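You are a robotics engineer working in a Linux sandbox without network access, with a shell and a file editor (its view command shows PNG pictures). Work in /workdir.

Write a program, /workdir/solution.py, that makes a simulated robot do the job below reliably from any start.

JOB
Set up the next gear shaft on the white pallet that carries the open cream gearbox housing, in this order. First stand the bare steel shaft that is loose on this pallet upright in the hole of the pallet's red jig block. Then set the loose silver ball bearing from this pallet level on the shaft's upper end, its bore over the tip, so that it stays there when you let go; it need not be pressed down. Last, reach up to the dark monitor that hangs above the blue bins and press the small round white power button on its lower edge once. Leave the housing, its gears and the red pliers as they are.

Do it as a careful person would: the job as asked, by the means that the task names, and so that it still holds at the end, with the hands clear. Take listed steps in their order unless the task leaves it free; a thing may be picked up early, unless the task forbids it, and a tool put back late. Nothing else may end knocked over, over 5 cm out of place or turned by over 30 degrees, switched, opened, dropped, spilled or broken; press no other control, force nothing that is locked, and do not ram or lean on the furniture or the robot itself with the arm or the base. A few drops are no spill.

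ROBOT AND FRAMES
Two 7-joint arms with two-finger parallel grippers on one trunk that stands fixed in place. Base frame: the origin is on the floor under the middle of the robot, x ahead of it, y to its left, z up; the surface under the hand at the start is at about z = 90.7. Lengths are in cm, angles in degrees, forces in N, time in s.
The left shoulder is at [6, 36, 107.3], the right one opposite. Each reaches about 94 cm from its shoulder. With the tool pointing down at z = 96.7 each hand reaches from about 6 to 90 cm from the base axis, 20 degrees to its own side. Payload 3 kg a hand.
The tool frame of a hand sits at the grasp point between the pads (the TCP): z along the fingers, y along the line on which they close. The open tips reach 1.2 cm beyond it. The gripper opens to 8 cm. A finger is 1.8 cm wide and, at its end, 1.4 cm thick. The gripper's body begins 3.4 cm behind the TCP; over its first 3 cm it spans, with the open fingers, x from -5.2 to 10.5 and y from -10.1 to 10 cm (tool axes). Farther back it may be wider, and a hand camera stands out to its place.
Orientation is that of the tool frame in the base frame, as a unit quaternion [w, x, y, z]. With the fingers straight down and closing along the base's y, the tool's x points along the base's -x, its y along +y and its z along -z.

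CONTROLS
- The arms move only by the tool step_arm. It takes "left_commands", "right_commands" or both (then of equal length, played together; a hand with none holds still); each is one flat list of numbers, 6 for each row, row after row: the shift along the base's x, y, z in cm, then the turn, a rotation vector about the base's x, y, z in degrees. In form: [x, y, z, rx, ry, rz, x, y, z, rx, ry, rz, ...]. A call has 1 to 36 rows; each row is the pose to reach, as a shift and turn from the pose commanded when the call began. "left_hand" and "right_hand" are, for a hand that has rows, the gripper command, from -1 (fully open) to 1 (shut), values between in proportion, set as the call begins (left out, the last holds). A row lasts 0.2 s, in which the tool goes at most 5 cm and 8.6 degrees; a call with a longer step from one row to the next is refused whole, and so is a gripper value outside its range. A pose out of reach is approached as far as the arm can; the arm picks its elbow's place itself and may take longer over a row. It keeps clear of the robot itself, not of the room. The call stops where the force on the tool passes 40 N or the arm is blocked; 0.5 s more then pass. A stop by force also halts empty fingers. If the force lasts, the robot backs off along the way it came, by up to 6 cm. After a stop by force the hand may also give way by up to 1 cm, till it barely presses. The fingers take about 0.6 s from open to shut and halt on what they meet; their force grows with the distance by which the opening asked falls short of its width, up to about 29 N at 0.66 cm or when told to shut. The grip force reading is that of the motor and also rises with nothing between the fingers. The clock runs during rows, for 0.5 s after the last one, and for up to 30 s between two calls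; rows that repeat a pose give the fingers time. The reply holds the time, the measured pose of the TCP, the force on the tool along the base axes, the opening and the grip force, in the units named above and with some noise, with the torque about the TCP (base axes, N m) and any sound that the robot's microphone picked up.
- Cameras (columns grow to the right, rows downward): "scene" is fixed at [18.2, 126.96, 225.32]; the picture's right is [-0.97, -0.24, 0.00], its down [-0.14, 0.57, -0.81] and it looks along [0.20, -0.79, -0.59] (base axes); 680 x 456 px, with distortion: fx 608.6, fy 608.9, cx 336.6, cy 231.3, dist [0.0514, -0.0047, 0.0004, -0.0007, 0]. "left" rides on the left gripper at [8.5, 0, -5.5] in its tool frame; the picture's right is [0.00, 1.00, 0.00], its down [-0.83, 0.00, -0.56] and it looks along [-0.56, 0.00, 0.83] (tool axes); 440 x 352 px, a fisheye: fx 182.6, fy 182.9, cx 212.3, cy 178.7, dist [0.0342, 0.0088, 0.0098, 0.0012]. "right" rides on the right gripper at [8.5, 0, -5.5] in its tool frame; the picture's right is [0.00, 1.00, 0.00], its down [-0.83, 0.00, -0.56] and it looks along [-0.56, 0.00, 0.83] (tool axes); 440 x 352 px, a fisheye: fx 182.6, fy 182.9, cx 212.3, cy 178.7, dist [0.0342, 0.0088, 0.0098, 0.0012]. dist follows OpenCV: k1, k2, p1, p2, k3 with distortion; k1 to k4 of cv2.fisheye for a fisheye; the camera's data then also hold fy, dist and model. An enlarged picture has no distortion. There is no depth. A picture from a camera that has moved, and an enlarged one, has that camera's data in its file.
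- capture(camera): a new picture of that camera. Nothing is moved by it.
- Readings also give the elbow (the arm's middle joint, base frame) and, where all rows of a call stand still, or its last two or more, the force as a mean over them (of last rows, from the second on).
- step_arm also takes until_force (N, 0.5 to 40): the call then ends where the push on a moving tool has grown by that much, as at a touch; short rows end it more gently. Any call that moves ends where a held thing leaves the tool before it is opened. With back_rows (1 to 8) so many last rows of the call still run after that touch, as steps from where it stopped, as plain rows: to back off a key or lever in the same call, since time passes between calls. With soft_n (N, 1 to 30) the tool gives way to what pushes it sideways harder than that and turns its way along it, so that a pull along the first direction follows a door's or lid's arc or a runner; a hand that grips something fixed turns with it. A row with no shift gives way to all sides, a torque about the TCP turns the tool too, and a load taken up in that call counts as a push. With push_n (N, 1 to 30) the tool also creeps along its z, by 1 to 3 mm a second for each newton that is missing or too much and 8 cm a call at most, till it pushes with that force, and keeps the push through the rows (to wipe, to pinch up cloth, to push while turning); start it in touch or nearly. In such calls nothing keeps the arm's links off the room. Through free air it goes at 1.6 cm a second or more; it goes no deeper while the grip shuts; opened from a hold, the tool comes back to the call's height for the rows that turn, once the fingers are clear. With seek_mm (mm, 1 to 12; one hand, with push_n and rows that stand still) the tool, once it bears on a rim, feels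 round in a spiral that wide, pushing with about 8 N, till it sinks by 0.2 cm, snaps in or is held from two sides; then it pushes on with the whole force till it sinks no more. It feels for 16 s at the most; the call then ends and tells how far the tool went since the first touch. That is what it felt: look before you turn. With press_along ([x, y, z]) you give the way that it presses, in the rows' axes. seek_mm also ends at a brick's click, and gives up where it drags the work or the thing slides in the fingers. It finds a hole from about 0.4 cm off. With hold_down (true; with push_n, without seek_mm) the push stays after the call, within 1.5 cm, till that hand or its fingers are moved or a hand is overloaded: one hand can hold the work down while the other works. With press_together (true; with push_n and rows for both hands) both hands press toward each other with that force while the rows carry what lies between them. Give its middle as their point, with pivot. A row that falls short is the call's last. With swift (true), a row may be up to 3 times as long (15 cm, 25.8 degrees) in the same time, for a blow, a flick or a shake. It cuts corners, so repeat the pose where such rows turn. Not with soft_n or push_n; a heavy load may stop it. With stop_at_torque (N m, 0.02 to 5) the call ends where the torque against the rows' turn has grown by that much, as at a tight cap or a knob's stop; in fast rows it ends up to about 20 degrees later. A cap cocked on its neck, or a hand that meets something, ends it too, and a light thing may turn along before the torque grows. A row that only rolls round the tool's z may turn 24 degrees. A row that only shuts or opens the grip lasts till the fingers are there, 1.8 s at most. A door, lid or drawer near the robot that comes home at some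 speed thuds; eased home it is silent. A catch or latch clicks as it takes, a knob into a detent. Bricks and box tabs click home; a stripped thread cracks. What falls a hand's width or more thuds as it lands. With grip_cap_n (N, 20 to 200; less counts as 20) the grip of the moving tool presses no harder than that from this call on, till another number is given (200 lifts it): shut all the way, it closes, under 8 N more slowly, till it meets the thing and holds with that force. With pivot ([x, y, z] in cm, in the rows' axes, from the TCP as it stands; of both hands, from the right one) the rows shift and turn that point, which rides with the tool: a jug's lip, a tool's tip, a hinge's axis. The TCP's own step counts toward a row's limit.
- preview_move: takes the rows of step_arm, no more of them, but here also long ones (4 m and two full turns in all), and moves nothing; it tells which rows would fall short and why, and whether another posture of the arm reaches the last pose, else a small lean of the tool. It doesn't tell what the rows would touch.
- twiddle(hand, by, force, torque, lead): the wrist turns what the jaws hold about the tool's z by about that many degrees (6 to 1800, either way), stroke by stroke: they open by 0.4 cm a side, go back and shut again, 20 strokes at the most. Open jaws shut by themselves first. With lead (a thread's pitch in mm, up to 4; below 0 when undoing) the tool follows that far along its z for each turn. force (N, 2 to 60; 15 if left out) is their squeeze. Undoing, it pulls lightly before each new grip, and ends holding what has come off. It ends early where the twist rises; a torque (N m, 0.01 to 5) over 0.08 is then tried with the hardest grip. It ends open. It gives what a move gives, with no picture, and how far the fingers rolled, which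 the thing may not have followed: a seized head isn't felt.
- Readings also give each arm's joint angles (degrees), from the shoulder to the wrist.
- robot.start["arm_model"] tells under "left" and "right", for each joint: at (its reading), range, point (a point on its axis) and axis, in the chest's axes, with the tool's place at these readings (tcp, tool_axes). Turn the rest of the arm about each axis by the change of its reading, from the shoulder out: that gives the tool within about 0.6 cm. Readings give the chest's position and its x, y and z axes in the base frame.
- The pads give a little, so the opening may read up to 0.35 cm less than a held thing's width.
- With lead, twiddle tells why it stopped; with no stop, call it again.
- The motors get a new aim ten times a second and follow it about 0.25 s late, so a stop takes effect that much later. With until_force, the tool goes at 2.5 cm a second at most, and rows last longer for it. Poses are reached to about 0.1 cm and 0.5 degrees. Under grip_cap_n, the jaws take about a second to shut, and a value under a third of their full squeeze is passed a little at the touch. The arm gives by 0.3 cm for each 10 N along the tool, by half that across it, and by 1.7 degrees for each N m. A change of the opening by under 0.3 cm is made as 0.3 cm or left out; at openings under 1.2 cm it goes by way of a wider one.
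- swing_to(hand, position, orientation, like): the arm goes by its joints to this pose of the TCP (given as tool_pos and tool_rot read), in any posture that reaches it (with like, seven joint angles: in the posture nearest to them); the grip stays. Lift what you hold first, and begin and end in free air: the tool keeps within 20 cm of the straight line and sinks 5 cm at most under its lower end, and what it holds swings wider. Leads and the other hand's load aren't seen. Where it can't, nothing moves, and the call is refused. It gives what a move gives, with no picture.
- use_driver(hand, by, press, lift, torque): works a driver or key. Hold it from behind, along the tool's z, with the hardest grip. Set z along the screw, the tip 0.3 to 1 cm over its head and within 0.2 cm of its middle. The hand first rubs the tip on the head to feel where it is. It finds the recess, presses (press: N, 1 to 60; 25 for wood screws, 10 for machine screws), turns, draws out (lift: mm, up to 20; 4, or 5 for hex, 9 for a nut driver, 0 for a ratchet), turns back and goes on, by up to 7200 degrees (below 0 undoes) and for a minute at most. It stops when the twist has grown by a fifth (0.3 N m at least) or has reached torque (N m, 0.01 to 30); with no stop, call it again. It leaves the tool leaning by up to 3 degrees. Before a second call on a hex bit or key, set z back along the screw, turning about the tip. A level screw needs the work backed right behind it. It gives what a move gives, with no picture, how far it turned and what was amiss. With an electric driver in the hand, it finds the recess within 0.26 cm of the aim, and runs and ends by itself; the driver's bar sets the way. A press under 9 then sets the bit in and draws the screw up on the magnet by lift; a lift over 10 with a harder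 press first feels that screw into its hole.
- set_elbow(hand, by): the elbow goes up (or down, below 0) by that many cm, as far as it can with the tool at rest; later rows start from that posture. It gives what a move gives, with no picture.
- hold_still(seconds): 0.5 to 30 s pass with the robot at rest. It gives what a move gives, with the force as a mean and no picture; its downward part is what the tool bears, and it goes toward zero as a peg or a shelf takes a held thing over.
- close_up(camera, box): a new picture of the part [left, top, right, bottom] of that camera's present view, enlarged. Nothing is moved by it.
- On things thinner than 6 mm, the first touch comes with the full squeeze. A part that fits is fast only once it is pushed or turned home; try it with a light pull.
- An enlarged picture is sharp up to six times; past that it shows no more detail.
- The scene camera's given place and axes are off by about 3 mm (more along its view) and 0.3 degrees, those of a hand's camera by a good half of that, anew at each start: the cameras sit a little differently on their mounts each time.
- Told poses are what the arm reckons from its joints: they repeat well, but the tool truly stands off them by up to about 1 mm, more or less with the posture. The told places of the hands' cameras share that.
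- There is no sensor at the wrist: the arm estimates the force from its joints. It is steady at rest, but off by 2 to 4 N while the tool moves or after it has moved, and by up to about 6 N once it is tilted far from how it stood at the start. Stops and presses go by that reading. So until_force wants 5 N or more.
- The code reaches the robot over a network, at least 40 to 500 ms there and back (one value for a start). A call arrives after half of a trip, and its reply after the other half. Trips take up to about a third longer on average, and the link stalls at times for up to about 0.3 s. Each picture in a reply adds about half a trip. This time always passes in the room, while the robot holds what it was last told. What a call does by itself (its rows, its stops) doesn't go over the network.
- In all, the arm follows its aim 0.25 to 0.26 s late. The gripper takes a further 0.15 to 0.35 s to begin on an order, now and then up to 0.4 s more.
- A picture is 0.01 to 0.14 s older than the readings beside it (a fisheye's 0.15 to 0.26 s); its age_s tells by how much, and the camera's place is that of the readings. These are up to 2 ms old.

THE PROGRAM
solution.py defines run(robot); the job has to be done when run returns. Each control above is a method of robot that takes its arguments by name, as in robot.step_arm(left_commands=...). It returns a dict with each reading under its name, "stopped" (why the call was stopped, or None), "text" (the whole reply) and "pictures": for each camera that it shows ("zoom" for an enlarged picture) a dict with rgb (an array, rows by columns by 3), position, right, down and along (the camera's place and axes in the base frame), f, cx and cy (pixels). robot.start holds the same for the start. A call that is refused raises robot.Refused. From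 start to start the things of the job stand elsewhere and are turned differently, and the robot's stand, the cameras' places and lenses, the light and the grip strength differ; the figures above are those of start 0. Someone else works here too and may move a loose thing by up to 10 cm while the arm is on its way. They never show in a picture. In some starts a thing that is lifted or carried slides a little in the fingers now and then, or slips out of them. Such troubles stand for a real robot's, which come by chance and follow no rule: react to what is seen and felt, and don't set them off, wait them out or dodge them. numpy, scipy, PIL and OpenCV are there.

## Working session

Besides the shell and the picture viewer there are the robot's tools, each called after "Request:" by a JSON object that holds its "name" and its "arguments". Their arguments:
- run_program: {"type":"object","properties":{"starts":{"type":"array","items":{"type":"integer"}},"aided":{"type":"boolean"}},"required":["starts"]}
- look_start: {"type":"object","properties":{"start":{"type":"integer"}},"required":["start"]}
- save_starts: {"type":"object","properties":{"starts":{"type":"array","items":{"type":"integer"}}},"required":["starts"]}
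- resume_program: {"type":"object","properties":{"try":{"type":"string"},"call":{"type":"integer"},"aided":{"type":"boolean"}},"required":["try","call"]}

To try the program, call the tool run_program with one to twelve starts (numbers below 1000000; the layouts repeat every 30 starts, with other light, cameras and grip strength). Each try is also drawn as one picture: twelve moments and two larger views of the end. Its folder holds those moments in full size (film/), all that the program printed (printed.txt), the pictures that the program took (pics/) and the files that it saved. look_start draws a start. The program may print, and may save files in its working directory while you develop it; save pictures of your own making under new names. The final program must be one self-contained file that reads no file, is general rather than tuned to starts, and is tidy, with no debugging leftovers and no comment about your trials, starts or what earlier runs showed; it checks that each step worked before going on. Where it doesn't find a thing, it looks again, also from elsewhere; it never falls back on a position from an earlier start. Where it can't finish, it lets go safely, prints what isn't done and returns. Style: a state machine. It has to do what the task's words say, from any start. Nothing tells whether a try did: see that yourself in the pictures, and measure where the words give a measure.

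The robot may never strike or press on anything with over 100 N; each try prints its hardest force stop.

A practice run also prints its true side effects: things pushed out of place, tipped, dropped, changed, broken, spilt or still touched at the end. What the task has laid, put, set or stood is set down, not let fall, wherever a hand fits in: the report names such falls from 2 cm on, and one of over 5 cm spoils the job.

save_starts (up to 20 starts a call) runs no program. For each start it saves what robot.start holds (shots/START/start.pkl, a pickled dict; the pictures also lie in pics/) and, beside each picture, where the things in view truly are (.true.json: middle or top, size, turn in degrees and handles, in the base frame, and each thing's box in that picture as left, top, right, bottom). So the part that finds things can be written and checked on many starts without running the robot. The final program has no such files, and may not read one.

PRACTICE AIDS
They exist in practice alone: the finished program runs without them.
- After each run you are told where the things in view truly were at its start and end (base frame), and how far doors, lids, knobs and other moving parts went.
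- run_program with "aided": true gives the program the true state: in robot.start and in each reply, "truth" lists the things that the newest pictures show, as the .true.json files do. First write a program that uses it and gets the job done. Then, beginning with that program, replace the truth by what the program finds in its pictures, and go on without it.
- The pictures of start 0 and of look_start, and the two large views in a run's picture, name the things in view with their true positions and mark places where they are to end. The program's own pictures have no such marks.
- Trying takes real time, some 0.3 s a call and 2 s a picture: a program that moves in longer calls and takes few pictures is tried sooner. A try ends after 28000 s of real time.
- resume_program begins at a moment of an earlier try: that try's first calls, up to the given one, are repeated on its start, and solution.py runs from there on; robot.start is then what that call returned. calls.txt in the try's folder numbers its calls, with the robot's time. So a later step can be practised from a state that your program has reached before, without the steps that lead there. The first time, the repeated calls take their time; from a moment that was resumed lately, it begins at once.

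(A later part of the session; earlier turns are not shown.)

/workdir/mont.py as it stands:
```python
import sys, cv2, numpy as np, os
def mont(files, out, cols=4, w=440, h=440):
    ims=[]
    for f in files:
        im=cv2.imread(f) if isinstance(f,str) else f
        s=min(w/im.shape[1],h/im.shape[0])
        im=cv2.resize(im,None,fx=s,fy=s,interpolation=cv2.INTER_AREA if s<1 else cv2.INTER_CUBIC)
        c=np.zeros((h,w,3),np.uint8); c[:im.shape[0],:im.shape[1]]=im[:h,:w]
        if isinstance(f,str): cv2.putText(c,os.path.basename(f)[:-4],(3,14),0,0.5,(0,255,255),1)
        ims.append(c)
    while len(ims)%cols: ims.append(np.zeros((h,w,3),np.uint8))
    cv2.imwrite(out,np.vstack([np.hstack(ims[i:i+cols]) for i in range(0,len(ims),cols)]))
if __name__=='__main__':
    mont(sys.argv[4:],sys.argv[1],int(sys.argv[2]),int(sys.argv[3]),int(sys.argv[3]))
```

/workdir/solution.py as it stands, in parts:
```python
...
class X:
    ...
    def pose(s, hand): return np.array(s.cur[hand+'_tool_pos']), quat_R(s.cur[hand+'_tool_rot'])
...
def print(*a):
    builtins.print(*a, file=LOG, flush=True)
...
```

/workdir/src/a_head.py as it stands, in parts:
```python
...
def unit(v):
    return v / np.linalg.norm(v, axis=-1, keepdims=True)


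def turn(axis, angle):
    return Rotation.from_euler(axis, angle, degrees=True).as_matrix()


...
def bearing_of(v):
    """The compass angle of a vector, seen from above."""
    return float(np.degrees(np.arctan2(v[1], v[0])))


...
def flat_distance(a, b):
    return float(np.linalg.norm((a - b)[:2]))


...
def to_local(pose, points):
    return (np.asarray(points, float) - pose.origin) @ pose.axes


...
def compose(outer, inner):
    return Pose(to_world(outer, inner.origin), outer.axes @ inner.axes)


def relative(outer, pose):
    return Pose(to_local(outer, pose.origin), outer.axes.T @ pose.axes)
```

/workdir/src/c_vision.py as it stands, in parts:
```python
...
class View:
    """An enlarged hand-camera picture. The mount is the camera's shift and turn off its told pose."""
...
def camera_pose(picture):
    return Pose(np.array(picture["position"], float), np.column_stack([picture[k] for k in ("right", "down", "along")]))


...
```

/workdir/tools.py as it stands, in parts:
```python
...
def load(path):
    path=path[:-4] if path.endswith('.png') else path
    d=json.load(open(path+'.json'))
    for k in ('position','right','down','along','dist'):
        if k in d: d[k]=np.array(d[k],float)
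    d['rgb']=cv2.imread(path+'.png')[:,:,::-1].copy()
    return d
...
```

View /workdir/start0/pics/000_scene.png

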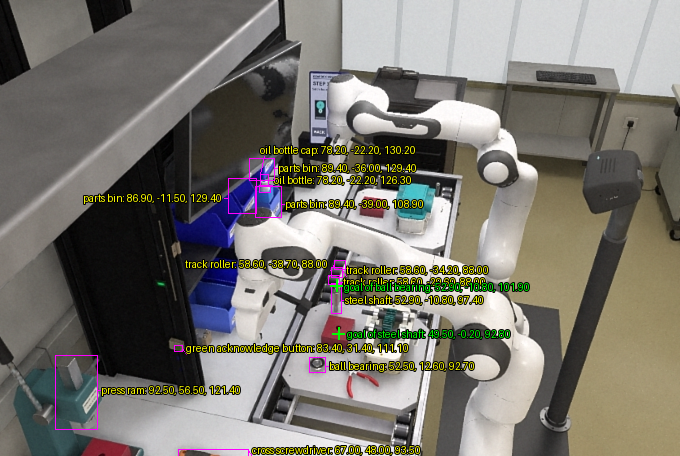

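```bash
cd /workdir && ls runs/005_start0 runs/006_start8 runs/006_start8/pics runs/007_start0/pics; cat runs/006_start8/log.txt | cut -c1-400 | head -60; ls shots/0 shots/0/pics; cat shots/0/pics/*right.true.json | head -60; nproc
```

```text
runs/005_start0:
calls.txt
film
film.png
pics
printed.txt
solution.py

runs/006_start8:
calls.txt
film
film.png
log.txt
pics
printed.txt
solution.py

runs/006_start8/pics:
000_left.json
000_left.png
000_right.json
000_right.png
000_scene.json
000_scene.png
004_zoom.json
004_zoom.png
010_zoom.json
010_zoom.png
012_zoom.json
012_zoom.png
018_zoom.json
018_zoom.png
022_zoom.json
022_zoom.png
028_zoom.json
028_zoom.png
031_zoom.json
031_zoom.png

runs/007_start0/pics:
000_left.json
000_left.png
000_right.json
000_right.png
000_scene.json
000_scene.png
002_zoom.json
002_zoom.png
003_zoom.json
003_zoom.png
006_zoom.json
006_zoom.png
008_zoom.json
008_zoom.png
013_zoom.json
013_zoom.png
016_zoom.json
016_zoom.png
020_zoom.json
020_zoom.png
023_zoom.json
023_zoom.png
   TRUTH [('steel shaft', [64.8, -3.9, 97.4], 0, 86.0), ("near jig's hole", [56.8, -1.4, 92.8], None, -175.0), ('ball bearing', [60.5, 8.8, 92.7], 0, -46.0)]
 3.0 right [49.98, -25.01, 117.95] [0.001, -0.643, 0.766, -0.001] F [-0.3, 0.8, 0.4] M [0.12, -0.01, -0.18] open 8.02 0.0 [13.8, -19.5, 0.3, 123.4, 0.0, 76.0, -66.1] None []
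 5.6 right [64.89, -3.86, 108.08] [0.004, 0.966, -0.257, 0.0] F [-0.1, 0.1, -0.1] M [0.08, 0.06, -0.02] open 8.02 0.0 [22.3, 22.0, 7.8, 87.2, -3.4, 71.3, -119.6] None []
   TRUTH [('steel shaft', [64.8, -3.9, 97.4], 0, 86.0), ("near jig's hole", [56.8, -1.4, 92.8], None, -175.0), ('ball bearing', [60.5, 8.8, 92.7], 0, -46.0)]
 6.7 right [64.75, -3.93, 106.07] [-0.001, 0.966, -0.259, 0.001] F [0.3, -1.3, 0.1] M [0.25, -0.09, 0.0] open 8.02 0.1 [21.9, 21.9, 8.0, 90.5, -3.2, 67.6, -119.5] None []
 10.0 right [64.75, -3.91, 99.7] [-0.001, 0.966, -0.259, 0.001] F [1.0, 1.5, 1.5] M [-0.11, 0.16, -0.24] open 8.02 0.1 [21.7, 24.9, 8.1, 95.4, -3.9, 59.7, -119.0] None []
grip 12.3 right [64.8, -3.93, 99.74] [-0.002, 0.965, -0.262, -0.002] F [0.4, 1.0, 1.4] M [-0.01, 0.14, -0.18] open 2.89 22.3 [21.6, 25.1, 8.1, 95.0, -3.6, 60.1, -118.9] None []
lift 13.7 right [64.79, -3.91, 105.7] [0.0, 0.966, -0.257, 0.002] F [0.9, 0.4, -4.9] M [0.07, 0.17, -0.23] open 2.89 21.6 [21.3, 22.3, 8.7, 90.5, -3.7, 67.5, -119.3] None []
   TRUTH [('steel shaft', [64.8, -3.9, 103.4], 0, 87.0), ("near jig's hole", [56.8, -1.4, 92.8], None, -175.0), ('ball bearing', [60.5, 8.8, 92.7], 0, -46.0)]
carry 15.8 right [56.81, -1.35, 105.8] [-0.001, 0.966, -0.258, -0.002] F [1.5, 0.3, -3.0] M [0.08, 0.16, -0.02] open 2.89 22.4 [23.7, 12.4, 11.4, 104.6, -2.5, 63.3, -114.2] None []
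   TRUTH [('steel shaft', [56.8, -1.3, 103.5], 0, 87.0), ("near jig's hole", [56.8, -1.4, 92.8], None, -175.0), ('ball bearing', [60.5, 8.8, 92.7], 0, -46.0)]
align 17.2 right [56.76, -1.48, 104.25] [0.0, 0.966, -0.258, 0.002] F [0.5, -0.3, -1.7] M [0.11, 0.07, -0.08] open 2.89 22.2 [23.7, 12.9, 11.4, 106.3, -3.1, 61.0, -113.8] None []
insert 20.7 right [56.83, -1.46, 100.5] [0.0, 0.965, -0.261, -0.002] F [-1.9, -0.2, 5.1] M [-0.08, 0.13, -0.05] open 2.89 22.0 [23.6, 15.4, 11.4, 108.5, -3.5, 56.6, -113.3] None []
open 23.1 right [56.82, -1.47, 100.51] [0.001, 0.965, -0.261, -0.001] F [-0.4, 0.5, 1.7] M [-0.04, 0.01, -0.05] open 5.97 0.1 [23.6, 15.3, 11.4, 108.6, -3.5, 56.5, -113.3] None []
 24.8 right [56.77, -1.5, 110.17] [0.0, 0.965, -0.261, -0.002] F [0.4, 0.1, 0.3] M [0.14, 0.15, -0.25] open 5.97 0.0 [22.9, 10.6, 12.2, 100.5, -2.3, 69.3, -114.1] None []
   TRUTH [('steel shaft', [56.8, -1.5, 98.2], 0, 86.0), ("near jig's hole", [56.8, -1.4, 92.8], None, -175.0), ('ball bearing', [60.5, 8.8, 92.7], 0, -46.0)]
 27.7 right [49.94, -36.03, 125.05] [-0.002, -0.643, 0.766, 0.0] F [1.3, 1.1, 0.6] M [0.0, 0.11, -0.26] open 5.97 0.0 [4.1, -21.1, -3.3, 114.4, -1.4, 86.8, -78.9] None []
 30.9 left [60.43, 8.77, 110.03] [0.001, 0.708, 0.707, 0.0] F [2.1, -1.1, -0.7] M [0.17, 0.24, -0.11] open 8.02 0.1 [14.9, 9.7, 12.5, 102.1, -2.2, 68.4, -62.1] None []
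   TRUTH [('steel shaft', [56.8, -1.5, 98.2], 0, 86.0), ("near jig's hole", [56.8, -1.4, 92.8], None, -175.0), ('ball bearing', [60.5, 8.8, 92.7], 0, -46.0)]
 32.4 left [60.55, 8.81, 108.01] [0.0, 0.707, 0.707, 0.0] F [0.8, 0.5, -0.5] M [-0.18, 0.15, -0.12] open 6.8 0.0 [14.9, 10.4, 12.5, 104.0, -2.4, 65.8, -61.9] None []
 39.1 left [60.51, 8.79, 93.45] [0.0, 0.707, 0.707, 0.0] F [0.0, -2.9, 0.0] M [0.16, -0.06, -0.11] open 6.8 0.0 [15.3, 20.1, 11.8, 113.3, -5.5, 47.2, -59.9] None []
grip 41.5 left [60.5, 8.79, 93.45] [0.0, 0.707, 0.707, 0.0] F [-0.1, -2.9, 0.1] M [0.16, -0.07, -0.11] open 0.0 17.5 [15.3, 20.1, 11.8, 113.3, -5.5, 47.2, -59.9] None []
lift 43.6 left [60.45, 8.84, 105.93] [0.0, 0.707, 0.707, 0.0] F [-0.9, 0.1, 0.0] M [0.05, 0.01, -0.13] open 0.0 17.0 [14.4, 11.2, 13.0, 106.1, -2.8, 63.0, -61.6] None []
   TRUTH [('steel shaft', [56.8, -1.5, 98.2], 0, 86.0), ("near jig's hole", [56.8, -1.4, 92.8], None, -175.0), ('ball bearing', [56.0, 15.7, 92.7], 0, -45.0)]
carry 45.8 left [56.86, -1.52, 106.06] [0.0, 0.707, 0.707, 0.0] F [0.1, -2.6, -0.2] M [0.33, -0.06, 0.1] open 0.0 17.3 [21.3, 15.6, 16.8, 100.2, -5.0, 64.9, -50.4] None []
   TRUTH [('steel shaft', [56.8, -1.5, 98.2], 0, 86.0), ("near jig's hole", [56.8, -1.4, 92.8], None, -175.0), ('ball bearing', [56.0, 15.7, 92.7], 0, -45.0)]
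LOST
 50.9 left [56.87, -1.5, 106.07] [0.0, 0.707, 0.707, 0.0] F [0.1, -2.6, -0.2] M [0.32, -0.06, 0.11] open 0.0 16.9 [21.2, 15.6, 16.8, 100.2, -4.9, 64.9, -50.4] None []
shots/0:
pics
start.pkl

shots/0/pics:
000_left.json
000_left.png
000_left.true.json
000_right.json
000_right.png
000_right.true.json
000_scene.json
000_scene.png
000_scene.true.json
{"time_s": 0.0, "things": [{"name": "steel shaft", "centre": [52.9, -10.8, 97.4], "size": [2.9, 2.9, 10.8], "yaw": -112.0, "tilt": 0, "foot_top_z": [92.0, 102.8], "box": [310, 89, 341, 109]}, {"name": "near jig's hole", "top": [49.5, -0.2, 92.8], "size": [1.6, 1.6], "yaw": 89.0}, {"name": "ball bearing", "centre": [52.5, 12.6, 92.7], "size": [4.7, 4.7, 1.4], "yaw": -175.0, "tilt": 0, "foot_top_z": [92.0, 93.4], "box": [369, 95, 388, 116]}, {"name": "mouth of the shaft's upper journal", "top": [52.9, -10.8, 101.9], "size": [4.7, 4.7], "yaw": -112.0}, {"name": "oil bottle cap", "centre": [78.2, -22.2, 130.2], "size": [2.1, 2.1, 3.6], "yaw": -180.0, "tilt": 0, "foot_top_z": [128.4, 132.0]}, {"name": "oil bottle", "centre": [78.2, -22.2, 126.3], "size": [3.2, 3.2, 5.7], "yaw": -180.0, "tilt": 0, "foot_top_z": [123.5, 129.2], "box": [287, 292, 309, 305]}, {"name": "green acknowledge button", "centre": [83.4, 31.4, 111.1], "handles": [[83.4, 31.6, 111.1]], "moves": "slides", "axis": [0.0, -1.0, 0.0], "now": -0.0, "shut_open": [0.0, 0.3]}, {"name": "parts bin", "centre": [89.4, -36.0, 129.4], "size": [16.0, 10.2, 10.8], "yaw": -180.0, "tilt": 0, "foot_top_z": [124.0, 134.8], "box": [182, 294, 244, 310]}, {"name": "parts bin", "centre": [86.9, -11.5, 129.4], "size": [16.0, 10.2, 10.8], "yaw": 180.0, "tilt": 0, "foot_top_z": [124.0, 134.8], "box": [306, 267, 373, 302]}, {"name": "parts bin", "centre": [89.4, -39.0, 108.9], "size":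 [16.0, 10.2, 9.8], "yaw": -180.0, "tilt": 0, "foot_top_z": [104.0, 113.8], "box": [175, 215, 223, 280]}, {"name": "thumb screw", "centre": [56.5, 64.3, 100.8], "size": [1.8, 1.8, 3.4], "yaw": 180.0, "tilt": 0, "foot_top_z": [99.0, 102.5]}, {"name": "cross screwdriver", "centre": [67.0, 48.0, 93.5], "size": [20.4, 3.4, 3.1], "yaw": -172.0, "tilt": 0, "foot_top_z": [92.0, 95.1], "handles": [[72.6, 48.8, 93.5]], "box": [406, 127, 432, 179]}, {"name": "press ram", "centre": [92.5, 56.5, 121.4], "moves": "slides", "axis": [0.0, 0.0, -1.0], "now": -0.0, "shut_open": [0.0, 6.1], "box": [425, 227, 434, 242]}, {"name": "track roller", "centre": [58.6, -34.2, 88.0], "moves": "turns", "axis": [-1.0, 0.0, 0.0], "pivot": [58.6, -34.2, 88.0], "now": 0.0, "shut_open": [0.0, 360.0], "box": [213, 100, 225, 114]}, {"name": "track roller", "centre": [58.6, -38.7, 88.0], "moves": "turns", "axis": [-1.0, 0.0, 0.0], "pivot": [58.6, -38.7, 88.0], "now": 0.0, "shut_open": [0.0, 360.0], "box": [196, 100, 208, 114]}, {"name": "track roller", "centre": [58.6, -29.6, 88.0], "moves": "turns", "axis": [-1.0, 0.0, 0.0], "pivot": [58.6, -29.6, 88.0], "now": 0.0, "shut_open": [0.0, 360.0], "box": [231, 100, 243, 114]}]}2
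```

```bash
cd /workdir && python3 mont.py view/a.png 4 440 runs/007_start0/pics/*zoom.png && ls runs/005_start0/pics/*.png && python3 mont.py view/b.png 5 380 runs/005_start0/pics/*zoom.png
```

```text
runs/005_start0/pics/000_left.png
runs/005_start0/pics/000_right.png
runs/005_start0/pics/000_scene.png
runs/005_start0/pics/004_zoom.png
runs/005_start0/pics/009_zoom.png
runs/005_start0/pics/011_zoom.png
runs/005_start0/pics/013_zoom.png
runs/005_start0/pics/019_zoom.png
runs/005_start0/pics/022_zoom.png
runs/005_start0/pics/026_zoom.png
runs/005_start0/pics/031_zoom.png
runs/005_start0/pics/033_zoom.png
runs/005_start0/pics/036_zoom.png
runs/005_start0/pics/041_zoom.png
runs/005_start0/pics/043_zoom.png
runs/005_start0/pics/045_zoom.png
runs/005_start0/pics/049_left.png
runs/005_start0/pics/051_zoom.png
runs/005_start0/pics/055_left.png
```

View /workdir/view/a.png

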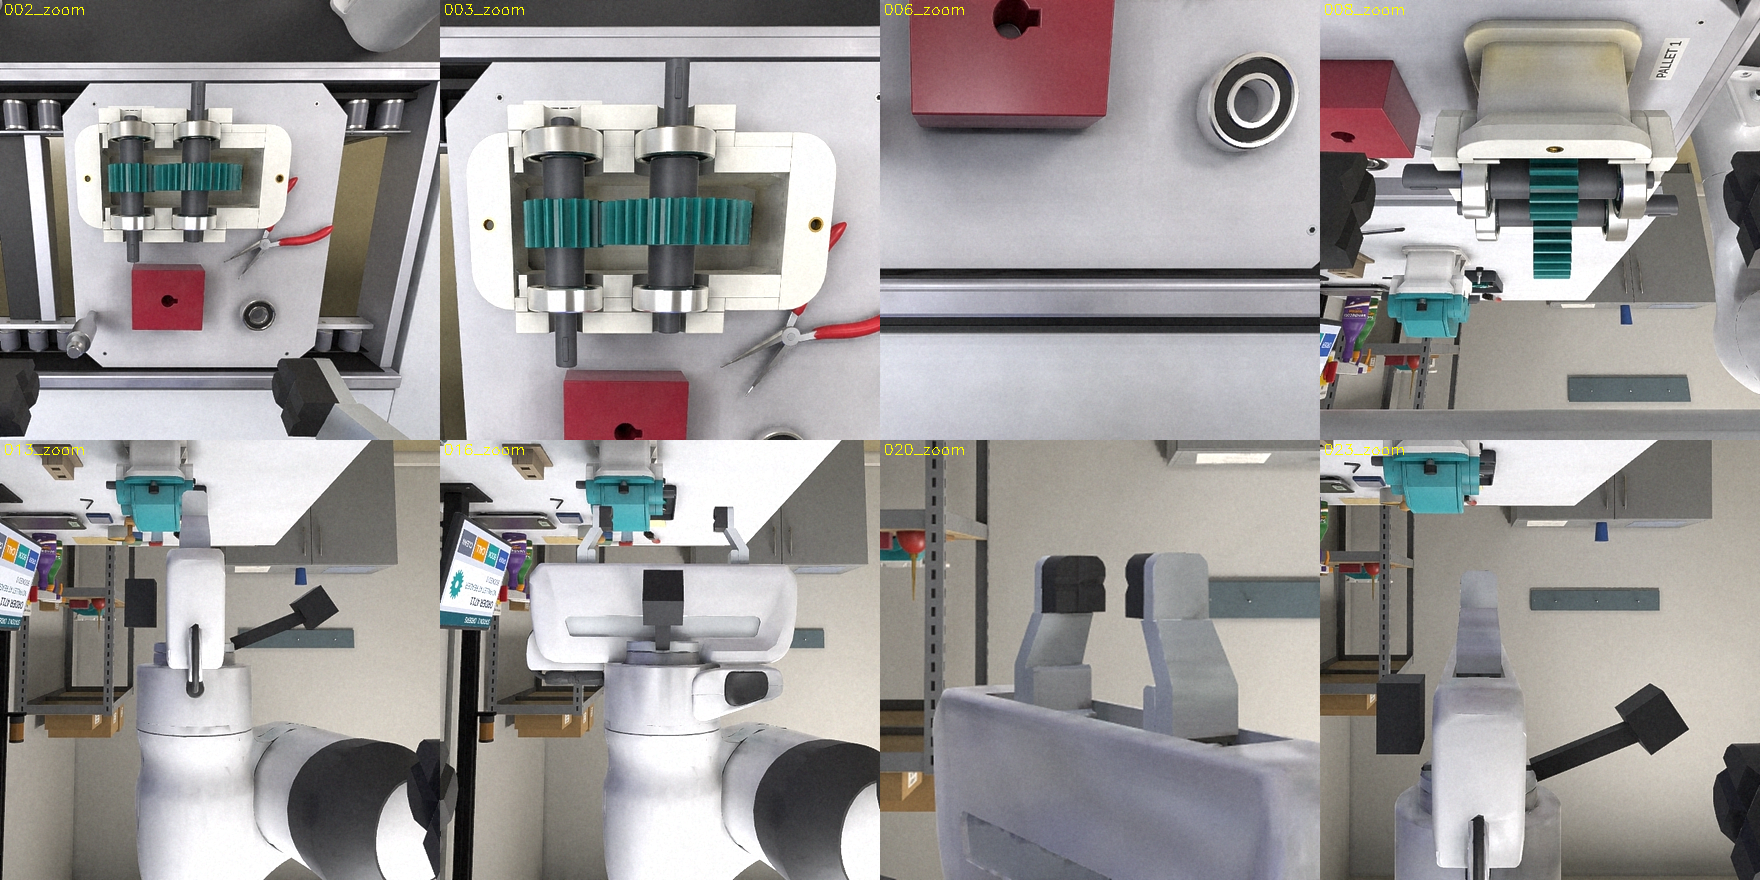

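View /workdir/view/b.png

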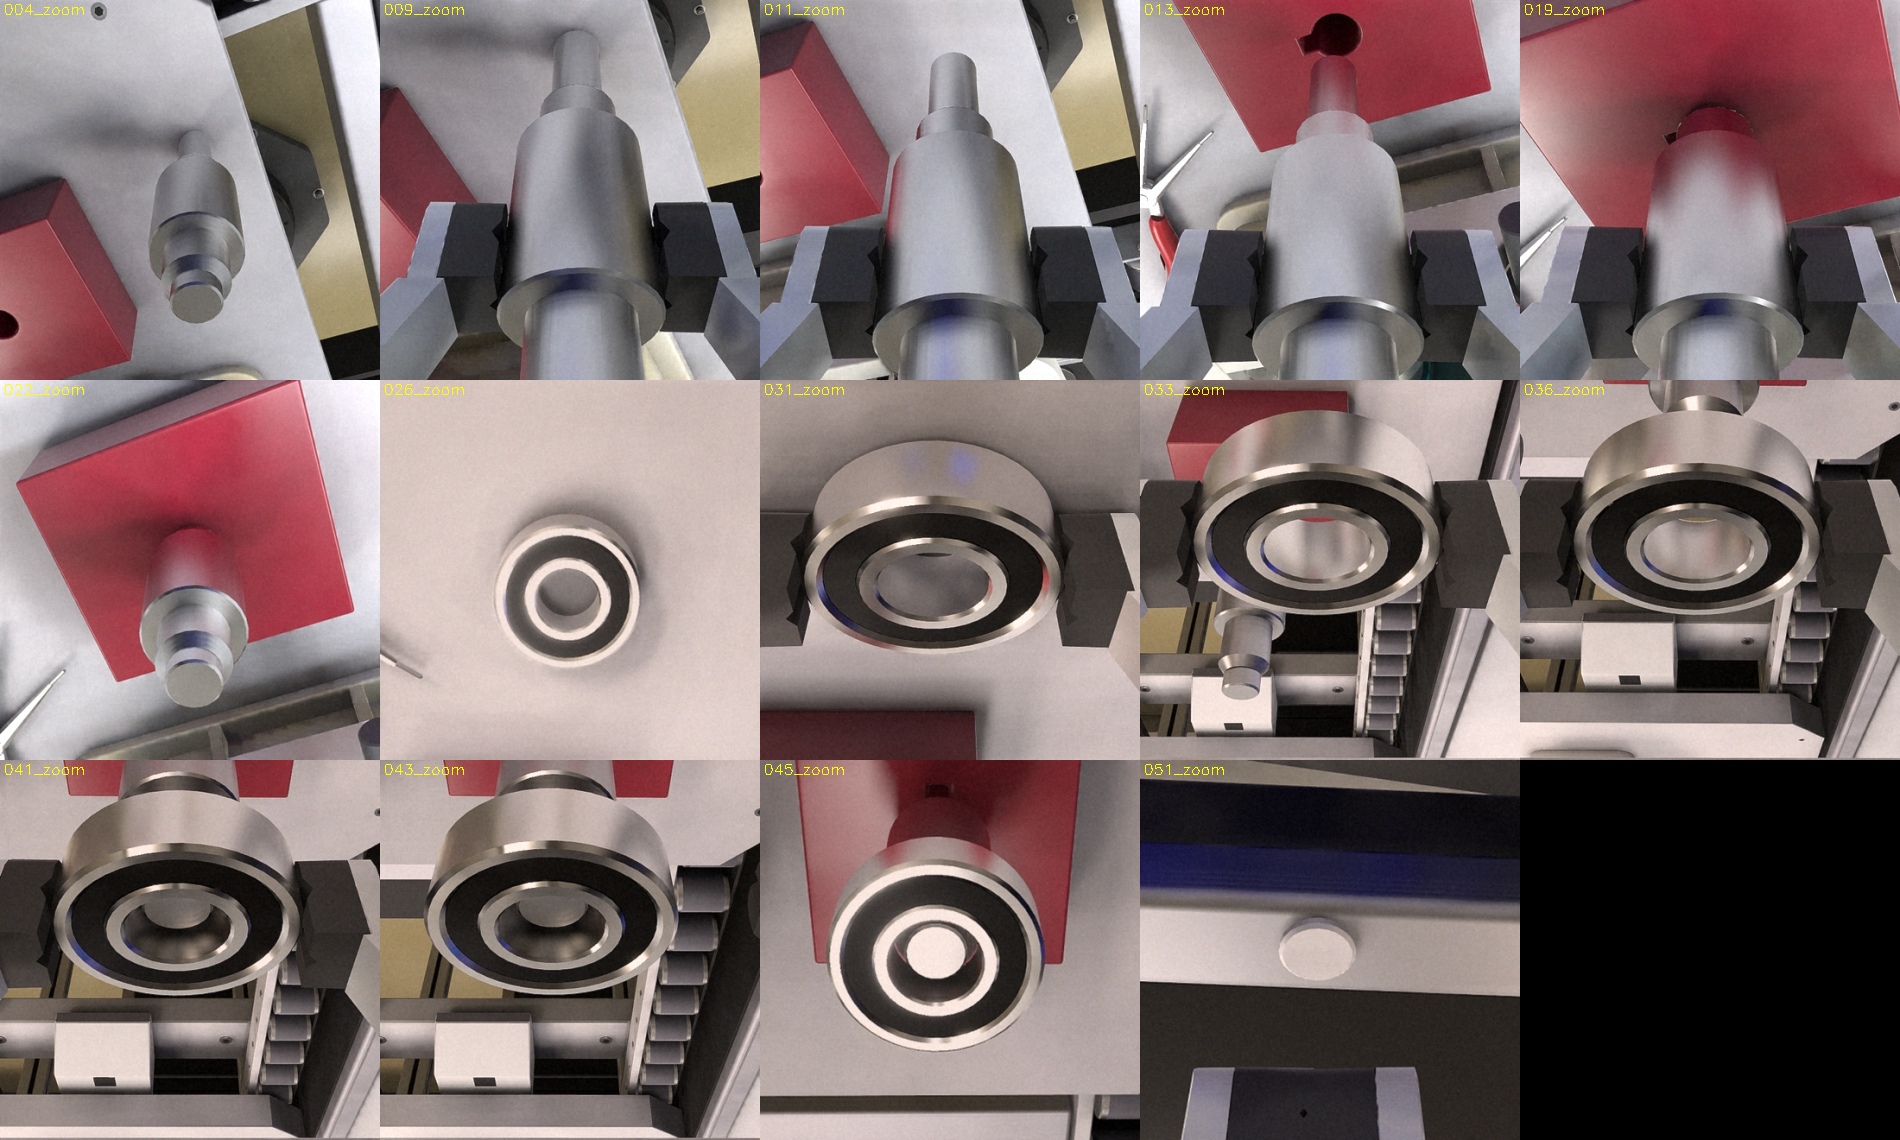

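```bash
cd /workdir && cat runs/007_start0/pics/002_zoom.json; echo; cat runs/007_start0/pics/003_zoom.json; echo; cat runs/007_start0/pics/000_right.json; echo; cat runs/007_start0/calls.txt | head -8 | cut -c1-300; python3 - <<'E'
import pickle, json, glob, numpy as np
for s in range(30):
    T={}
    for f in glob.glob(f'shots/{s}/pics/*.true.json'):
        for t in json.load(open(f))['things']: T[t['name']]=t
    g=lambda n:(T[n].get('centre',T[n].get('top')) if n in T else None)
    ob=g('oil bottle'); ga=g('green acknowledge button')
    sh=np.round(np.array(ob)-[78.2,-22.2,126.3],1) if ob else (np.round(np.array(ga)-[83.4,31.4,111.1],1) if ga else None)
    st=pickle.load(open(f'shots/{s}/start.pkl','rb'))
    print(s,sh,g('steel shaft'),g("near jig's hole"),T.get("near jig's hole",{}).get('yaw'),g('ball bearing'),[ (n,g(n)) for n in T if 'power' in n or 'plier' in n or 'housing' in n], st['right_tool_pos'])
print(st.keys()); print({k:(v if k!='rgb' else v.shape) for k,v in st['pictures']['left'].items()})
E
```

```text
{"position": [35.88, -2.0, 133.13], "right": [-0.0008, 1.0, -0.0021], "down": [0.9688, 0.0013, 0.2479], "along": [0.2479, -0.0019, -0.9688], "f": 306.2, "cx": 152.3, "cy": 269.8, "age_s": 0.23}
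{"position": [35.89, -2.01, 133.13], "right": [-0.0006, 1.0, -0.0018], "down": [0.9688, 0.001, 0.2478], "along": [0.2478, -0.0016, -0.9688], "f": 522.2, "cx": 158.9, "cy": 380.6, "age_s": 0.22}
{"position": [48.79, -35.94, 136.15], "right": [-0.0008, 1.0, -0.0015], "down": [0.8272, 0.0015, 0.562], "along": [0.562, -0.0008, -0.8272], "f": 182.6, "cx": 212.3, "cy": 178.7, "fy": 182.9, "dist": [0.0342, 0.0088, 0.0098, 0.0012], "model": "fisheye", "age_s": 0.228}
1 2.8 s step_arm
2 2.9 s close_up
3 3.1 s close_up
4 5.4 s step_arm
5 5.5 s close_up
6 9.2 s step_arm
7 9.4 s close_up
8 10.9 s step_arm
0 [0. 0. 0.] [52.9, -10.8, 97.4] [49.5, -0.2, 92.8] 89.0 [52.5, 12.6, 92.7] [] [57.29, -35.94, 130.6]
1 [  5. -10.   0.] [62.0, -17.0, 97.4] [60.8, -2.1, 92.8] 5.0 [62.0, 7.9, 92.7] [] [57.32, -35.98, 130.6]
2 None [49.6, -9.2, 97.4] [57.8, -3.8, 92.8] 179.0 [58.9, 7.5, 92.7] [] [57.31, -36.01, 130.62]
3 [ 5.1 -5.   0. ] [50.8, -13.1, 97.4] [61.3, -6.1, 92.8] -73.0 [59.6, 9.6, 92.7] [] [57.31, -36.06, 130.66]
4 [ 5. -5.  0.] [62.7, -14.4, 97.4] [57.2, -1.1, 92.8] 180.0 [63.7, 10.0, 92.7] [] [57.34, -35.98, 130.63]
5 [10. -5.  0.] [57.6, -10.7, 97.4] [64.7, 1.7, 92.8] 1.0 [64.0, 14.4, 92.7] [] [57.32, -36.04, 130.65]
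6 [10. -5.  0.] [69.9, -13.5, 97.4] [61.5, -5.1, 92.8] 168.0 [67.4, 4.7, 92.7] [] [57.31, -35.94, 130.67]
7 [10.  0.  0.] [54.6, -0.8, 97.4] [64.5, -0.1, 92.8] 166.0 [63.3, 14.0, 92.7] [('pliers handle', [51.9, 17.0, 92.6])] [57.31, -36.01, 130.63]
8 [5. 0. 0.] [64.8, -3.9, 97.4] [56.8, -1.4, 92.8] -175.0 [60.5, 8.8, 92.7] [('pliers handle', [46.9, 17.0, 92.6])] [57.31, -35.99, 130.61]
9 None [55.0, -13.6, 97.4] [60.2, -3.1, 92.8] 176.0 [58.4, 7.6, 92.7] [] [57.32, -36.02, 130.63]
10 [  0. -10.   0.] [45.1, -15.4, 97.4] [56.7, -16.4, 92.8] -2.0 [56.1, 4.6, 92.7] [('monitor power button', [72.0, -7.7, 146.6])] [57.33, -36.0, 130.61]
11 None [55.7, -15.8, 97.4] [57.2, -1.1, 92.8] 180.0 [61.5, 10.5, 92.7] [] [57.35, -35.95, 130.55]
12 None [62.8, -16.6, 97.4] [60.3, -7.1, 92.8] -4.0 [57.7, 3.5, 92.7] [('gearbox housing', [61.5, 59.1, 95.9])] [57.33, -36.0, 130.62]
13 None [64.6, -14.6, 97.4] [65.9, -5.3, 92.8] -114.0 [67.6, 7.0, 92.7] [] [57.32, -36.0, 130.64]
14 [10. -5.  0.] [61.2, -9.2, 97.4] [66.2, 1.5, 92.8] 9.0 [66.9, 11.3, 92.7] [] [57.32, -36.0, 130.66]
15 [  5. -10.   0.] [52.1, -13.7, 97.4] [57.2, -6.1, 92.8] 180.0 [60.6, 9.5, 92.7] [] [57.32, -36.03, 130.58]
16 [ 5.1 -5.   0. ] [56.1, -10.6, 97.4] [60.1, -1.8, 92.8] 98.0 [63.3, 9.8, 92.7] [] [57.35, -36.08, 130.66]
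17 [10. -5.  0.] [63.5, -8.2, 97.4] [65.6, 0.9, 92.8] 158.0 [65.3, 13.0, 92.7] [] [57.32, -35.97, 130.61]
18 [10. -5.  0.] [68.4, -9.8, 97.4] [62.2, -1.1, 92.8] 180.0 [63.2, 6.9, 92.7] [] [57.31, -36.01, 130.61]
19 [  5.1 -10.    0. ] [51.2, -20.9, 97.4] [60.4, -11.6, 92.8] -2.0 [57.6, -0.6, 92.7] [] [57.31, -36.0, 130.64]
20 [0. 0. 0.] [55.1, -10.6, 97.4] [52.2, 3.9, 92.8] 180.0 [57.7, 12.7, 92.7] [] [57.32, -35.99, 130.71]
21 [10.  0.  0.] [66.1, -9.3, 97.4] [62.2, 3.9, 92.8] 180.0 [67.3, 14.4, 92.7] [('pliers handle', [51.9, 17.0, 92.6])] [57.33, -36.0, 130.62]
22 [5. 0. 0.] [53.1, -11.3, 97.4] [58.8, 0.9, 92.8] 3.0 [57.7, 14.0, 92.7] [] [57.31, -35.98, 130.61]
23 [ 5. -5.  0.] [52.5, -16.0, 97.4] [59.7, -4.1, 92.8] 79.0 [62.3, 12.2, 92.7] [('monitor power button', [77.0, -2.7, 146.6])] [57.33, -36.02, 130.63]
24 [5. 0. 0.] [54.9, -11.6, 97.4] [57.0, -0.7, 92.8] -156.0 [57.8, 13.9, 92.7] [] [57.3, -35.99, 130.62]
25 [ 0. -5.  0.] [55.7, -11.5, 97.4] [54.3, -2.8, 92.8] 102.0 [52.7, 13.2, 92.7] [] [57.35, -36.01, 130.64]
26 None [55.2, -8.3, 97.4] [57.2, -1.1, 92.8] 180.0 [61.4, 9.8, 92.7] [] [57.31, -36.07, 130.56]
27 None [49.8, -11.3, 97.4] [61.5, -3.4, 92.8] 6.0 [58.8, 9.2, 92.7] [] [57.31, -36.06, 130.63]
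28 None [50.7, -7.7, 97.4] [61.5, -3.4, 92.8] -104.0 [63.7, 7.7, 92.7] [('monitor power button', [77.0, -2.7, 146.6])] [57.33, -36.0, 130.66]
29 None [49.3, -2.9, 97.4] [53.5, -12.4, 92.8] 5.0 [63.4, 11.1, 92.7] [] [57.32, -36.03, 130.64]
dict_keys(['stopped', 'text', 'clock', 'left_tool_pos', 'left_tool_rot', 'left_contact_force', 'left_moment', 'left_opening', 'left_gripper_force', 'left_joint angles', 'left_elbow', 'right_tool_pos', 'right_tool_rot', 'right_contact_force', 'right_moment', 'right_opening', 'right_gripper_force', 'right_joint angles', 'right_elbow', 'chest position', 'chest axes', 'pictures', 'arm_model'])
{'position': array([ 48.76,  36.05, 136.16]), 'right': array([-5.e-04,  1.e+00,  3.e-04]), 'down': array([8.271e-01, 3.000e-04, 5.622e-01]), 'along': array([ 5.622e-01,  4.000e-04, -8.271e-01]), 'f': 182.6, 'cx': 212.3, 'cy': 178.7, 'fy': 182.9, 'dist': array([0.0342, 0.0088, 0.0098, 0.0012]), 'model': 'fisheye', 'age_s': 0.216, 'rgb': (352, 440, 3)}
```

```bash
cd /workdir && cat > src/d_hand.py <<'E'
# ---------------------------------------------------------------- the arms

TOOL_DOWN = np.diag([-1.0, 1.0, -1.0])
FULL_OPENING = 8.0
WRIST_RANGE = 150.0  # the yaw that the wrist gives to either side of its middle


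def tool_pose(position, yaw=0.0, pitch=0.0):
    """Fingers down with the camera looking along the yaw; the pitch raises the fingers in that direction."""
    return Pose(np.array(position, float), turn("z", yaw) @ turn("y", -pitch) @ TOOL_DOWN)


def shifted(pose, shift):
    return Pose(pose.origin + shift, pose.axes)


def wrapped(angle):
    return (angle + 180.0) % 360.0 - 180.0


class Hand:
    """One arm with its gripper and its camera."""

    def __init__(self, robot, side):
        self.robot, self.side = robot, side
        self.outward = 1.0 if side == "left" else -1.0
        self.shoulder = np.array(robot.start["chest position"]) + [6.0, 36.0 * self.outward, 0.0]
        self.note(robot.start)
        self.rest = tool_pose([44.0, 38.0 * self.outward, 122.0])
        self.lens = robot.start["pictures"][side]
        self.camera = relative(self.pose, camera_pose(self.lens))
        self.mount = np.zeros(6)
        self.calibrated = False

    def note(self, reply):
        w, x, y, z = reply[self.side + "_tool_rot"]
        self.pose = Pose(np.array(reply[self.side + "_tool_pos"], float), Rotation.from_quat([x, y, z, w]).as_matrix())
        self.opening = reply[self.side + "_opening"]
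        self.stopped = reply["stopped"]
        self.said = reply["text"]

    def reach_to(self, point):
        return flat_distance(point, self.shoulder)

    def middle_yaw(self, point):
        """The yaw at which the wrist is in the middle of its range when the tool is over this point."""
        return bearing_of(point - self.shoulder) - 45.0 * self.outward

    def yaw_and_tilt(self, pose):
        x, y, z, w = Rotation.from_matrix(pose.axes @ TOOL_DOWN.T).as_quat()
        middle = self.middle_yaw(pose.origin)
        yaw = middle + wrapped(2 * np.degrees(np.arctan2(z, w)) - middle)
        return yaw, Rotation.from_matrix(turn("z", -yaw) @ pose.axes @ TOOL_DOWN.T).as_rotvec()

    def route(self, start, goal, stride):
        """Poses from start to goal, a row apart, that turn the wrist the way its range allows."""
        (yaw, tilt), (last_yaw, last_tilt) = self.yaw_and_tilt(start), self.yaw_and_tilt(goal)
        swing = abs(last_yaw - yaw) + np.degrees(np.linalg.norm(last_tilt - tilt))
        count = int(np.ceil(max(np.linalg.norm(goal.origin - start.origin) / stride, swing / 7.5, 1e-3)))
        return [Pose(start.origin + share * (goal.origin - start.origin),
                     turn("z", yaw + share * (last_yaw - yaw))
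                     @ Rotation.from_rotvec(tilt + share * (last_tilt - tilt)).as_matrix() @ TOOL_DOWN)
                for share in np.arange(1, count + 1) / count]

    def rows(self, poses):
        turns = Rotation.from_matrix([pose.axes @ self.pose.axes.T for pose in poses]).as_rotvec(degrees=True)
        shifts = [pose.origin - self.pose.origin for pose in poses]
        return {self.side + "_commands": np.hstack([shifts, turns]).ravel().tolist()}

    def follow(self, poses, **options):
        """Goes through the poses and comes to rest; tells whether it got through without a stop."""
        poses = poses + poses[-1:] * 2
        for first in range(0, len(poses), 22):
            self.note(self.robot.step_arm(**self.rows(poses[first:first + 22]), **options))
            if self.stopped:
                return False
        return True

    def move(self, goal, stride=4.0, **options):
        return self.follow(self.route(self.pose, goal, stride), **options)

    def set_opening(self, opening):
        command = {self.side + "_hand": 1.0 - 2.0 * opening / FULL_OPENING}
        self.note(self.robot.step_arm(**self.rows([self.pose] * 6), **command))

    def viewpoint(self, target, yaw, distance, slant, pitch=0.0):
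        """The tool's pose from which the camera sees the target at this distance and this slant from the vertical."""
        axes = tool_pose(target, yaw, pitch).axes
        eye = target + distance * (turn("z", yaw) @ turn("y", -slant) @ UP)
        return Pose(eye - axes @ self.camera.origin, axes)

    def look(self, target, radius):
        """An enlarged picture of the ball of this radius round the target."""
        x, y, z = sight = to_local(compose(self.pose, self.camera), target)
        off_axis = np.arctan2(np.hypot(x, y), z)
        distorted = off_axis * (1 + np.dot(self.lens["dist"], off_axis ** np.array([2, 4, 6, 8])))
        middle = np.array([self.lens["cx"], self.lens["cy"]]) + self.lens["f"] * distorted * unit(sight[:2] + 1e-9)
        half = int(np.clip(self.lens["f"] * np.arctan2(radius, np.linalg.norm(sight)), 30, 120))
        left, top = np.clip(middle - half, 0, np.array(self.lens["rgb"].shape[1::-1]) - 2 * half).astype(int).tolist()
        reply = self.robot.close_up(camera=self.side, box=[left, top, left + 2 * half, top + 2 * half])
        return View(reply["pictures"]["zoom"], self.mount)


E
cat > data1.py <<'E'
import builtins, json
LOG = open('log.txt', 'w')
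def log(*a): builtins.print(*a, file=LOG, flush=True)
def run(robot):
    T = {t['name']: t for t in robot.start.get('truth', [])}
    orig = robot.close_up
    meta = []
    def cu(**k):
        r = orig(**k)
        for t in r.get('truth', []): T[t['name']] = t
        json.dump(T, open('truth.json', 'w'))
        return r
    class R:
        start = robot.start
        step_arm = staticmethod(robot.step_arm)
        close_up = staticmethod(cu)
    R_, L_ = Hand(R, 'right'), Hand(R, 'left')
    def go(h, p, tag=''):
        h.move(p); log(tag, h.side, np.round(p.origin, 2), np.round(h.pose.origin - p.origin, 2), round(float(np.degrees(Rotation.from_matrix(h.pose.axes @ p.axes.T).magnitude())), 2), h.stopped, [l for l in h.said.split('\n') if 'joint' in l and h.side in l or not l.startswith(('left', 'right', 'chest', 'clock'))])
    go(L_, L_.rest); go(R_, R_.rest)
    go(R_, tool_pose([44, -3, 128], 0, -20), 'survey')
    R_.look(np.array([46., -1, 92]), 33)
    hole = np.array(T["near jig's hole"]['top']) + [0, 0, 2.9]
    mid = R_.middle_yaw(hole)
    go(R_, tool_pose([48, -3, 114], 0, 0))
    for yaw, pitch in ((-40, 0), (0, 25), (80, 0), (190, 0)):
        go(R_, R_.viewpoint(hole, yaw + mid - 80, 23, 15 + pitch * 0.6, pitch), 'calib')
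        R_.look(hole, 8.5)
        if yaw in (0, 80, 190): R_.look(hole - [0, 0, 2], 19)
    for name, dz, rad in (('steel shaft', 0, 6), ('ball bearing', 0, 7)):
        c = np.array(T[name]['centre'])
        for yaw in (100, 10):
            go(R_, R_.viewpoint(c, yaw, 20 if name[0] == 's' else 22, 30 if name[0] == 's' else 12), name)
            R_.look(c, rad)
    go(R_, tool_pose([48, -10, 118], 0, 0))
    go(R_, tool_pose([48, -10, 130], 0, 45))
    go(R_, tool_pose([50, -6, 140], 0, 90), 'monitor')
    R_.look(np.array([77., -3, 148]), 24)
    log(T.get('monitor power button'))
    b = np.array(T['monitor power button']['centre'])
    n = np.array([0.967, -0.206, 0.15])
    for off in ([-16, 8, -3], [-16, -8, -3], [-8, 1.7, -1.2]):
        go(R_, tool_pose(b + off, -5, 98), 'button')
        R_.look(b, 7 if off[0] < -10 else 4)
    for yaw, pitch in ((-12, 98.6), (0, 98.6), (-12, 113), (5, 113)):
        p = tool_pose(b, yaw, pitch); p = shifted(p, -0.9 * p.axes[:, 2])
        log(yaw, pitch, 'R', robot.preview_move(**R_.rows([p]))['text'])
    go(R_, tool_pose([50, -10, 135], 0, 80)); go(R_, R_.rest)
    go(L_, tool_pose([50, 10, 135], 0, 80)); go(L_, tool_pose(b + [-8, 1.7, -1.2], -12, 98), 'button')
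    L_.look(b, 4)
    for yaw, pitch in ((-12, 98.6), (-25, 98.6), (-12, 113), (-25, 113)):
        p = tool_pose(b, yaw, pitch); p = shifted(p, -0.9 * p.axes[:, 2])
        log(yaw, pitch, 'L', robot.preview_move(**L_.rows([p]))['text'])
E
cat src/[a-d]_*.py data1.py > solution.py && python3 -c "import solution"
```

```text
(no output)
```

Request:
{"name": "run_program", "arguments": {"starts": [5,10], "aided": true}}

```text
start 5: the program ran to its end; ended at 73 s after 47 calls; force stops 0; side effects: none; picture: runs/008_start5/film.png
truly, at the start (base frame, cm): steel shaft middle [57.6, -10.7, 97.4], turned -18.0 degrees; near jig's hole top [64.7, 1.7, 92.8], turned 1.0 degrees; ball bearing middle [64.0, 14.4, 92.7], turned 177.0 degrees; mouth of the shaft's upper journal top [57.6, -10.7, 101.9], turned -18.0 degrees; oil bottle middle [88.2, -27.2, 126.3], turned -180.0 degrees; thumb screw middle [66.5, 59.3, 100.8], turned 180.0 degrees; 4 mm hex driver bit middle [89.4, 19.7, 108.2], turned -180.0 degrees; input shaft middle [44.9, -9.3, 99.8], turned to -0.0 degrees (shut 0.0, open 360.0); small gear assembly middle [44.5, -9.3, 99.8], turned -180.0 degrees; 5 mm hex driver bit middle [89.4, 18.1, 108.2], turned -180.0 degrees; parts bin middle [99.4, -41.0, 129.4], turned -180.0 degrees; cross screwdriver middle [77.0, 43.0, 93.5], turned -172.0 degrees; track roller middle [68.6, -34.6, 88.0], turned to 0.0 degrees (shut 0.0, open 360.0); track roller middle [68.6, -39.2, 88.0], turned to 0.0 degrees (shut 0.0, open 360.0); track roller middle [68.6, -30.1, 88.0], turned to 0.0 degrees (shut 0.0, open 360.0); gearbox cover middle [66.5, 69.1, 102.9], turned 180.0 degrees
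truly, at the end (base frame, cm): steel shaft middle [57.6, -10.7, 97.4], turned -18.0 degrees; near jig's hole top [64.7, 1.7, 92.8], turned 1.0 degrees; ball bearing middle [64.0, 14.4, 92.7], turned 177.0 degrees; mouth of the shaft's upper journal top [57.6, -10.7, 101.9], turned -18.0 degrees; monitor power button middle [82.0, -2.7, 146.6], slid to -0.0 (shut 0.0, open 0.2); parts bin middle [96.9, -5.0, 129.4], turned -180.0 degrees; parts bin middle [96.9, -16.5, 129.4], turned 180.0 degrees; track roller middle [36.0, -39.2, 88.0], turned to 0.0 degrees (shut 0.0, open 360.0); track roller middle [36.0, -34.6, 88.0], turned to 0.0 degrees (shut 0.0, open 360.0); track roller middle [36.0, -43.7, 88.0], turned to 0.0 degrees (shut 0.0, open 360.0); oil bottle middle [88.2, -27.2, 126.3], turned -180.0 degrees; track roller middle [36.0, -30.1, 88.0], turned to 0.0 degrees (shut 0.0, open 360.0); small gear assembly middle [44.5, -9.3, 99.8], turned -180.0 degrees; input shaft middle [44.9, -9.3, 99.8], turned to -0.0 degrees (shut 0.0, open 360.0); track roller middle [36.0, -48.3, 88.0], turned to 0.0 degrees (shut 0.0, open 360.0); track roller middle [36.0, -25.5, 88.0], turned to 0.0 degrees (shut 0.0, open 360.0)
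truly, parts that move: input shaft turns from 0 (shut) to 360 (open) degrees: -0 at the start, -0 to -0 on the way, -0 at the end; track roller turns from 0 (shut) to 360 (open) degrees: 0 at the start, 0 to 0 on the way, 0 at the end; track roller turns from 0 (shut) to 360 (open) degrees: 0 at the start, 0 to 0 on the way, 0 at the end; track roller turns from 0 (shut) to 360 (open) degrees: 0 at the start, 0 to 0 on the way, 0 at the end; track roller turns from 0 (shut) to 360 (open) degrees: 0 at the start, 0 to 0 on the way, 0 at the end; track roller turns from 0 (shut) to 360 (open) degrees: 0 at the start, 0 to 0 on the way, 0 at the end; pliers handle turns from 0 (shut) to 38 (open) degrees: 30 at the start, 30 to 30 on the way, 30 at the end; track roller turns from 0 (shut) to 360 (open) degrees: -0 at the start, -0 to -0 on the way, -0 at the end

start 10: the program ran to its end; ended at 70 s after 47 calls; force stops 0; side effects: none; picture: runs/008_start10/film.png
truly, at the start (base frame, cm): steel shaft middle [45.1, -15.4, 97.4], turned 119.0 degrees; near jig's hole top [56.7, -16.4, 92.8], turned -2.0 degrees; ball bearing middle [56.1, 4.6, 92.7], turned 121.0 degrees; mouth of the shaft's upper journal top [45.1, -15.4, 101.9], turned 119.0 degrees; monitor power button middle [72.0, -7.7, 146.6], slid to -0.0 (shut 0.0, open 0.2); oil bottle middle [78.2, -32.2, 126.3], turned -180.0 degrees; nut middle [84.7, -25.0, 124.7], turned 165.0 degrees; nut middle [84.8, -22.5, 124.7], turned 142.0 degrees; nut middle [84.8, -20.3, 124.7], turned 119.0 degrees; circlip middle [87.9, -44.2, 124.4], turned 170.0 degrees; nut middle [87.2, -25.1, 124.7], turned 73.0 degrees; nut middle [84.5, -18.2, 124.7], turned 96.0 degrees; nut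 middle [87.0, -22.7, 124.7], turned 50.0 degrees; circlip middle [87.8, -48.2, 124.4], turned 100.0 degrees; parts bin middle [86.9, -21.5, 129.4], turned 180.0 degrees; nut middle [87.1, -20.3, 124.7], turned 27.0 degrees
truly, at the end (base frame, cm): steel shaft middle [45.1, -15.4, 97.4], turned 119.0 degrees; near jig's hole top [56.7, -16.4, 92.8], turned -2.0 degrees; ball bearing middle [56.1, 4.6, 92.7], turned 121.0 degrees; mouth of the shaft's upper journal top [45.1, -15.4, 101.9], turned 119.0 degrees; monitor power button middle [72.0, -7.7, 146.6], slid to -0.0 (shut 0.0, open 0.2); washer middle [84.3, -7.0, 124.4], turned 90.0 degrees; washer middle [84.4, -10.2, 124.4], turned 120.0 degrees; parts bin middle [86.9, -10.0, 129.4], turned -180.0 degrees; washer middle [87.0, -7.2, 124.7], turned 90.0 degrees; washer middle [87.0, -10.1, 124.7], turned 120.0 degrees; nut middle [84.5, -18.2, 124.7], turned 96.0 degrees; washer middle [86.9, -12.7, 124.7], turned 150.0 degrees; nut middle [84.8, -20.3, 124.7], turned 119.0 degrees; washer middle [89.7, -7.2, 124.7], turned 0.0 degrees; washer middle [89.7, -9.8, 124.7], turned 30.0 degrees; nut middle [87.0, -18.0, 124.7], turned 4.0 degrees
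truly, parts that move: monitor power button slides from 0 (shut) to 2 (open) mm: -0 at the start, -0 to -0 on the way, -0 at the end; input shaft turns from 0 (shut) to 360 (open) degrees: -0 at the start, -0 to -0 on the way, -0 at the end; track roller turns from 0 (shut) to 360 (open) degrees: 0 at the start, 0 to 0 on the way, 0 at the end; track roller turns from 0 (shut) to 360 (open) degrees: 0 at the start, 0 to 0 on the way, 0 at the end; finished output shaft turns from 0 (shut) to 360 (open) degrees: 0 at the start, 0 to 0 on the way, 0 at the end; track roller turns from 0 (shut) to 360 (open) degrees: 0 at the start, 0 to 0 on the way, 0 at the end; output shaft turns from 0 (shut) to 360 (open) degrees: 0 at the start, 0 to 0 on the way, 0 at the end; pliers handle turns from 0 (shut) to 38 (open) degrees: 30 at the start, 30 to 30 on the way, 30 at the end
```

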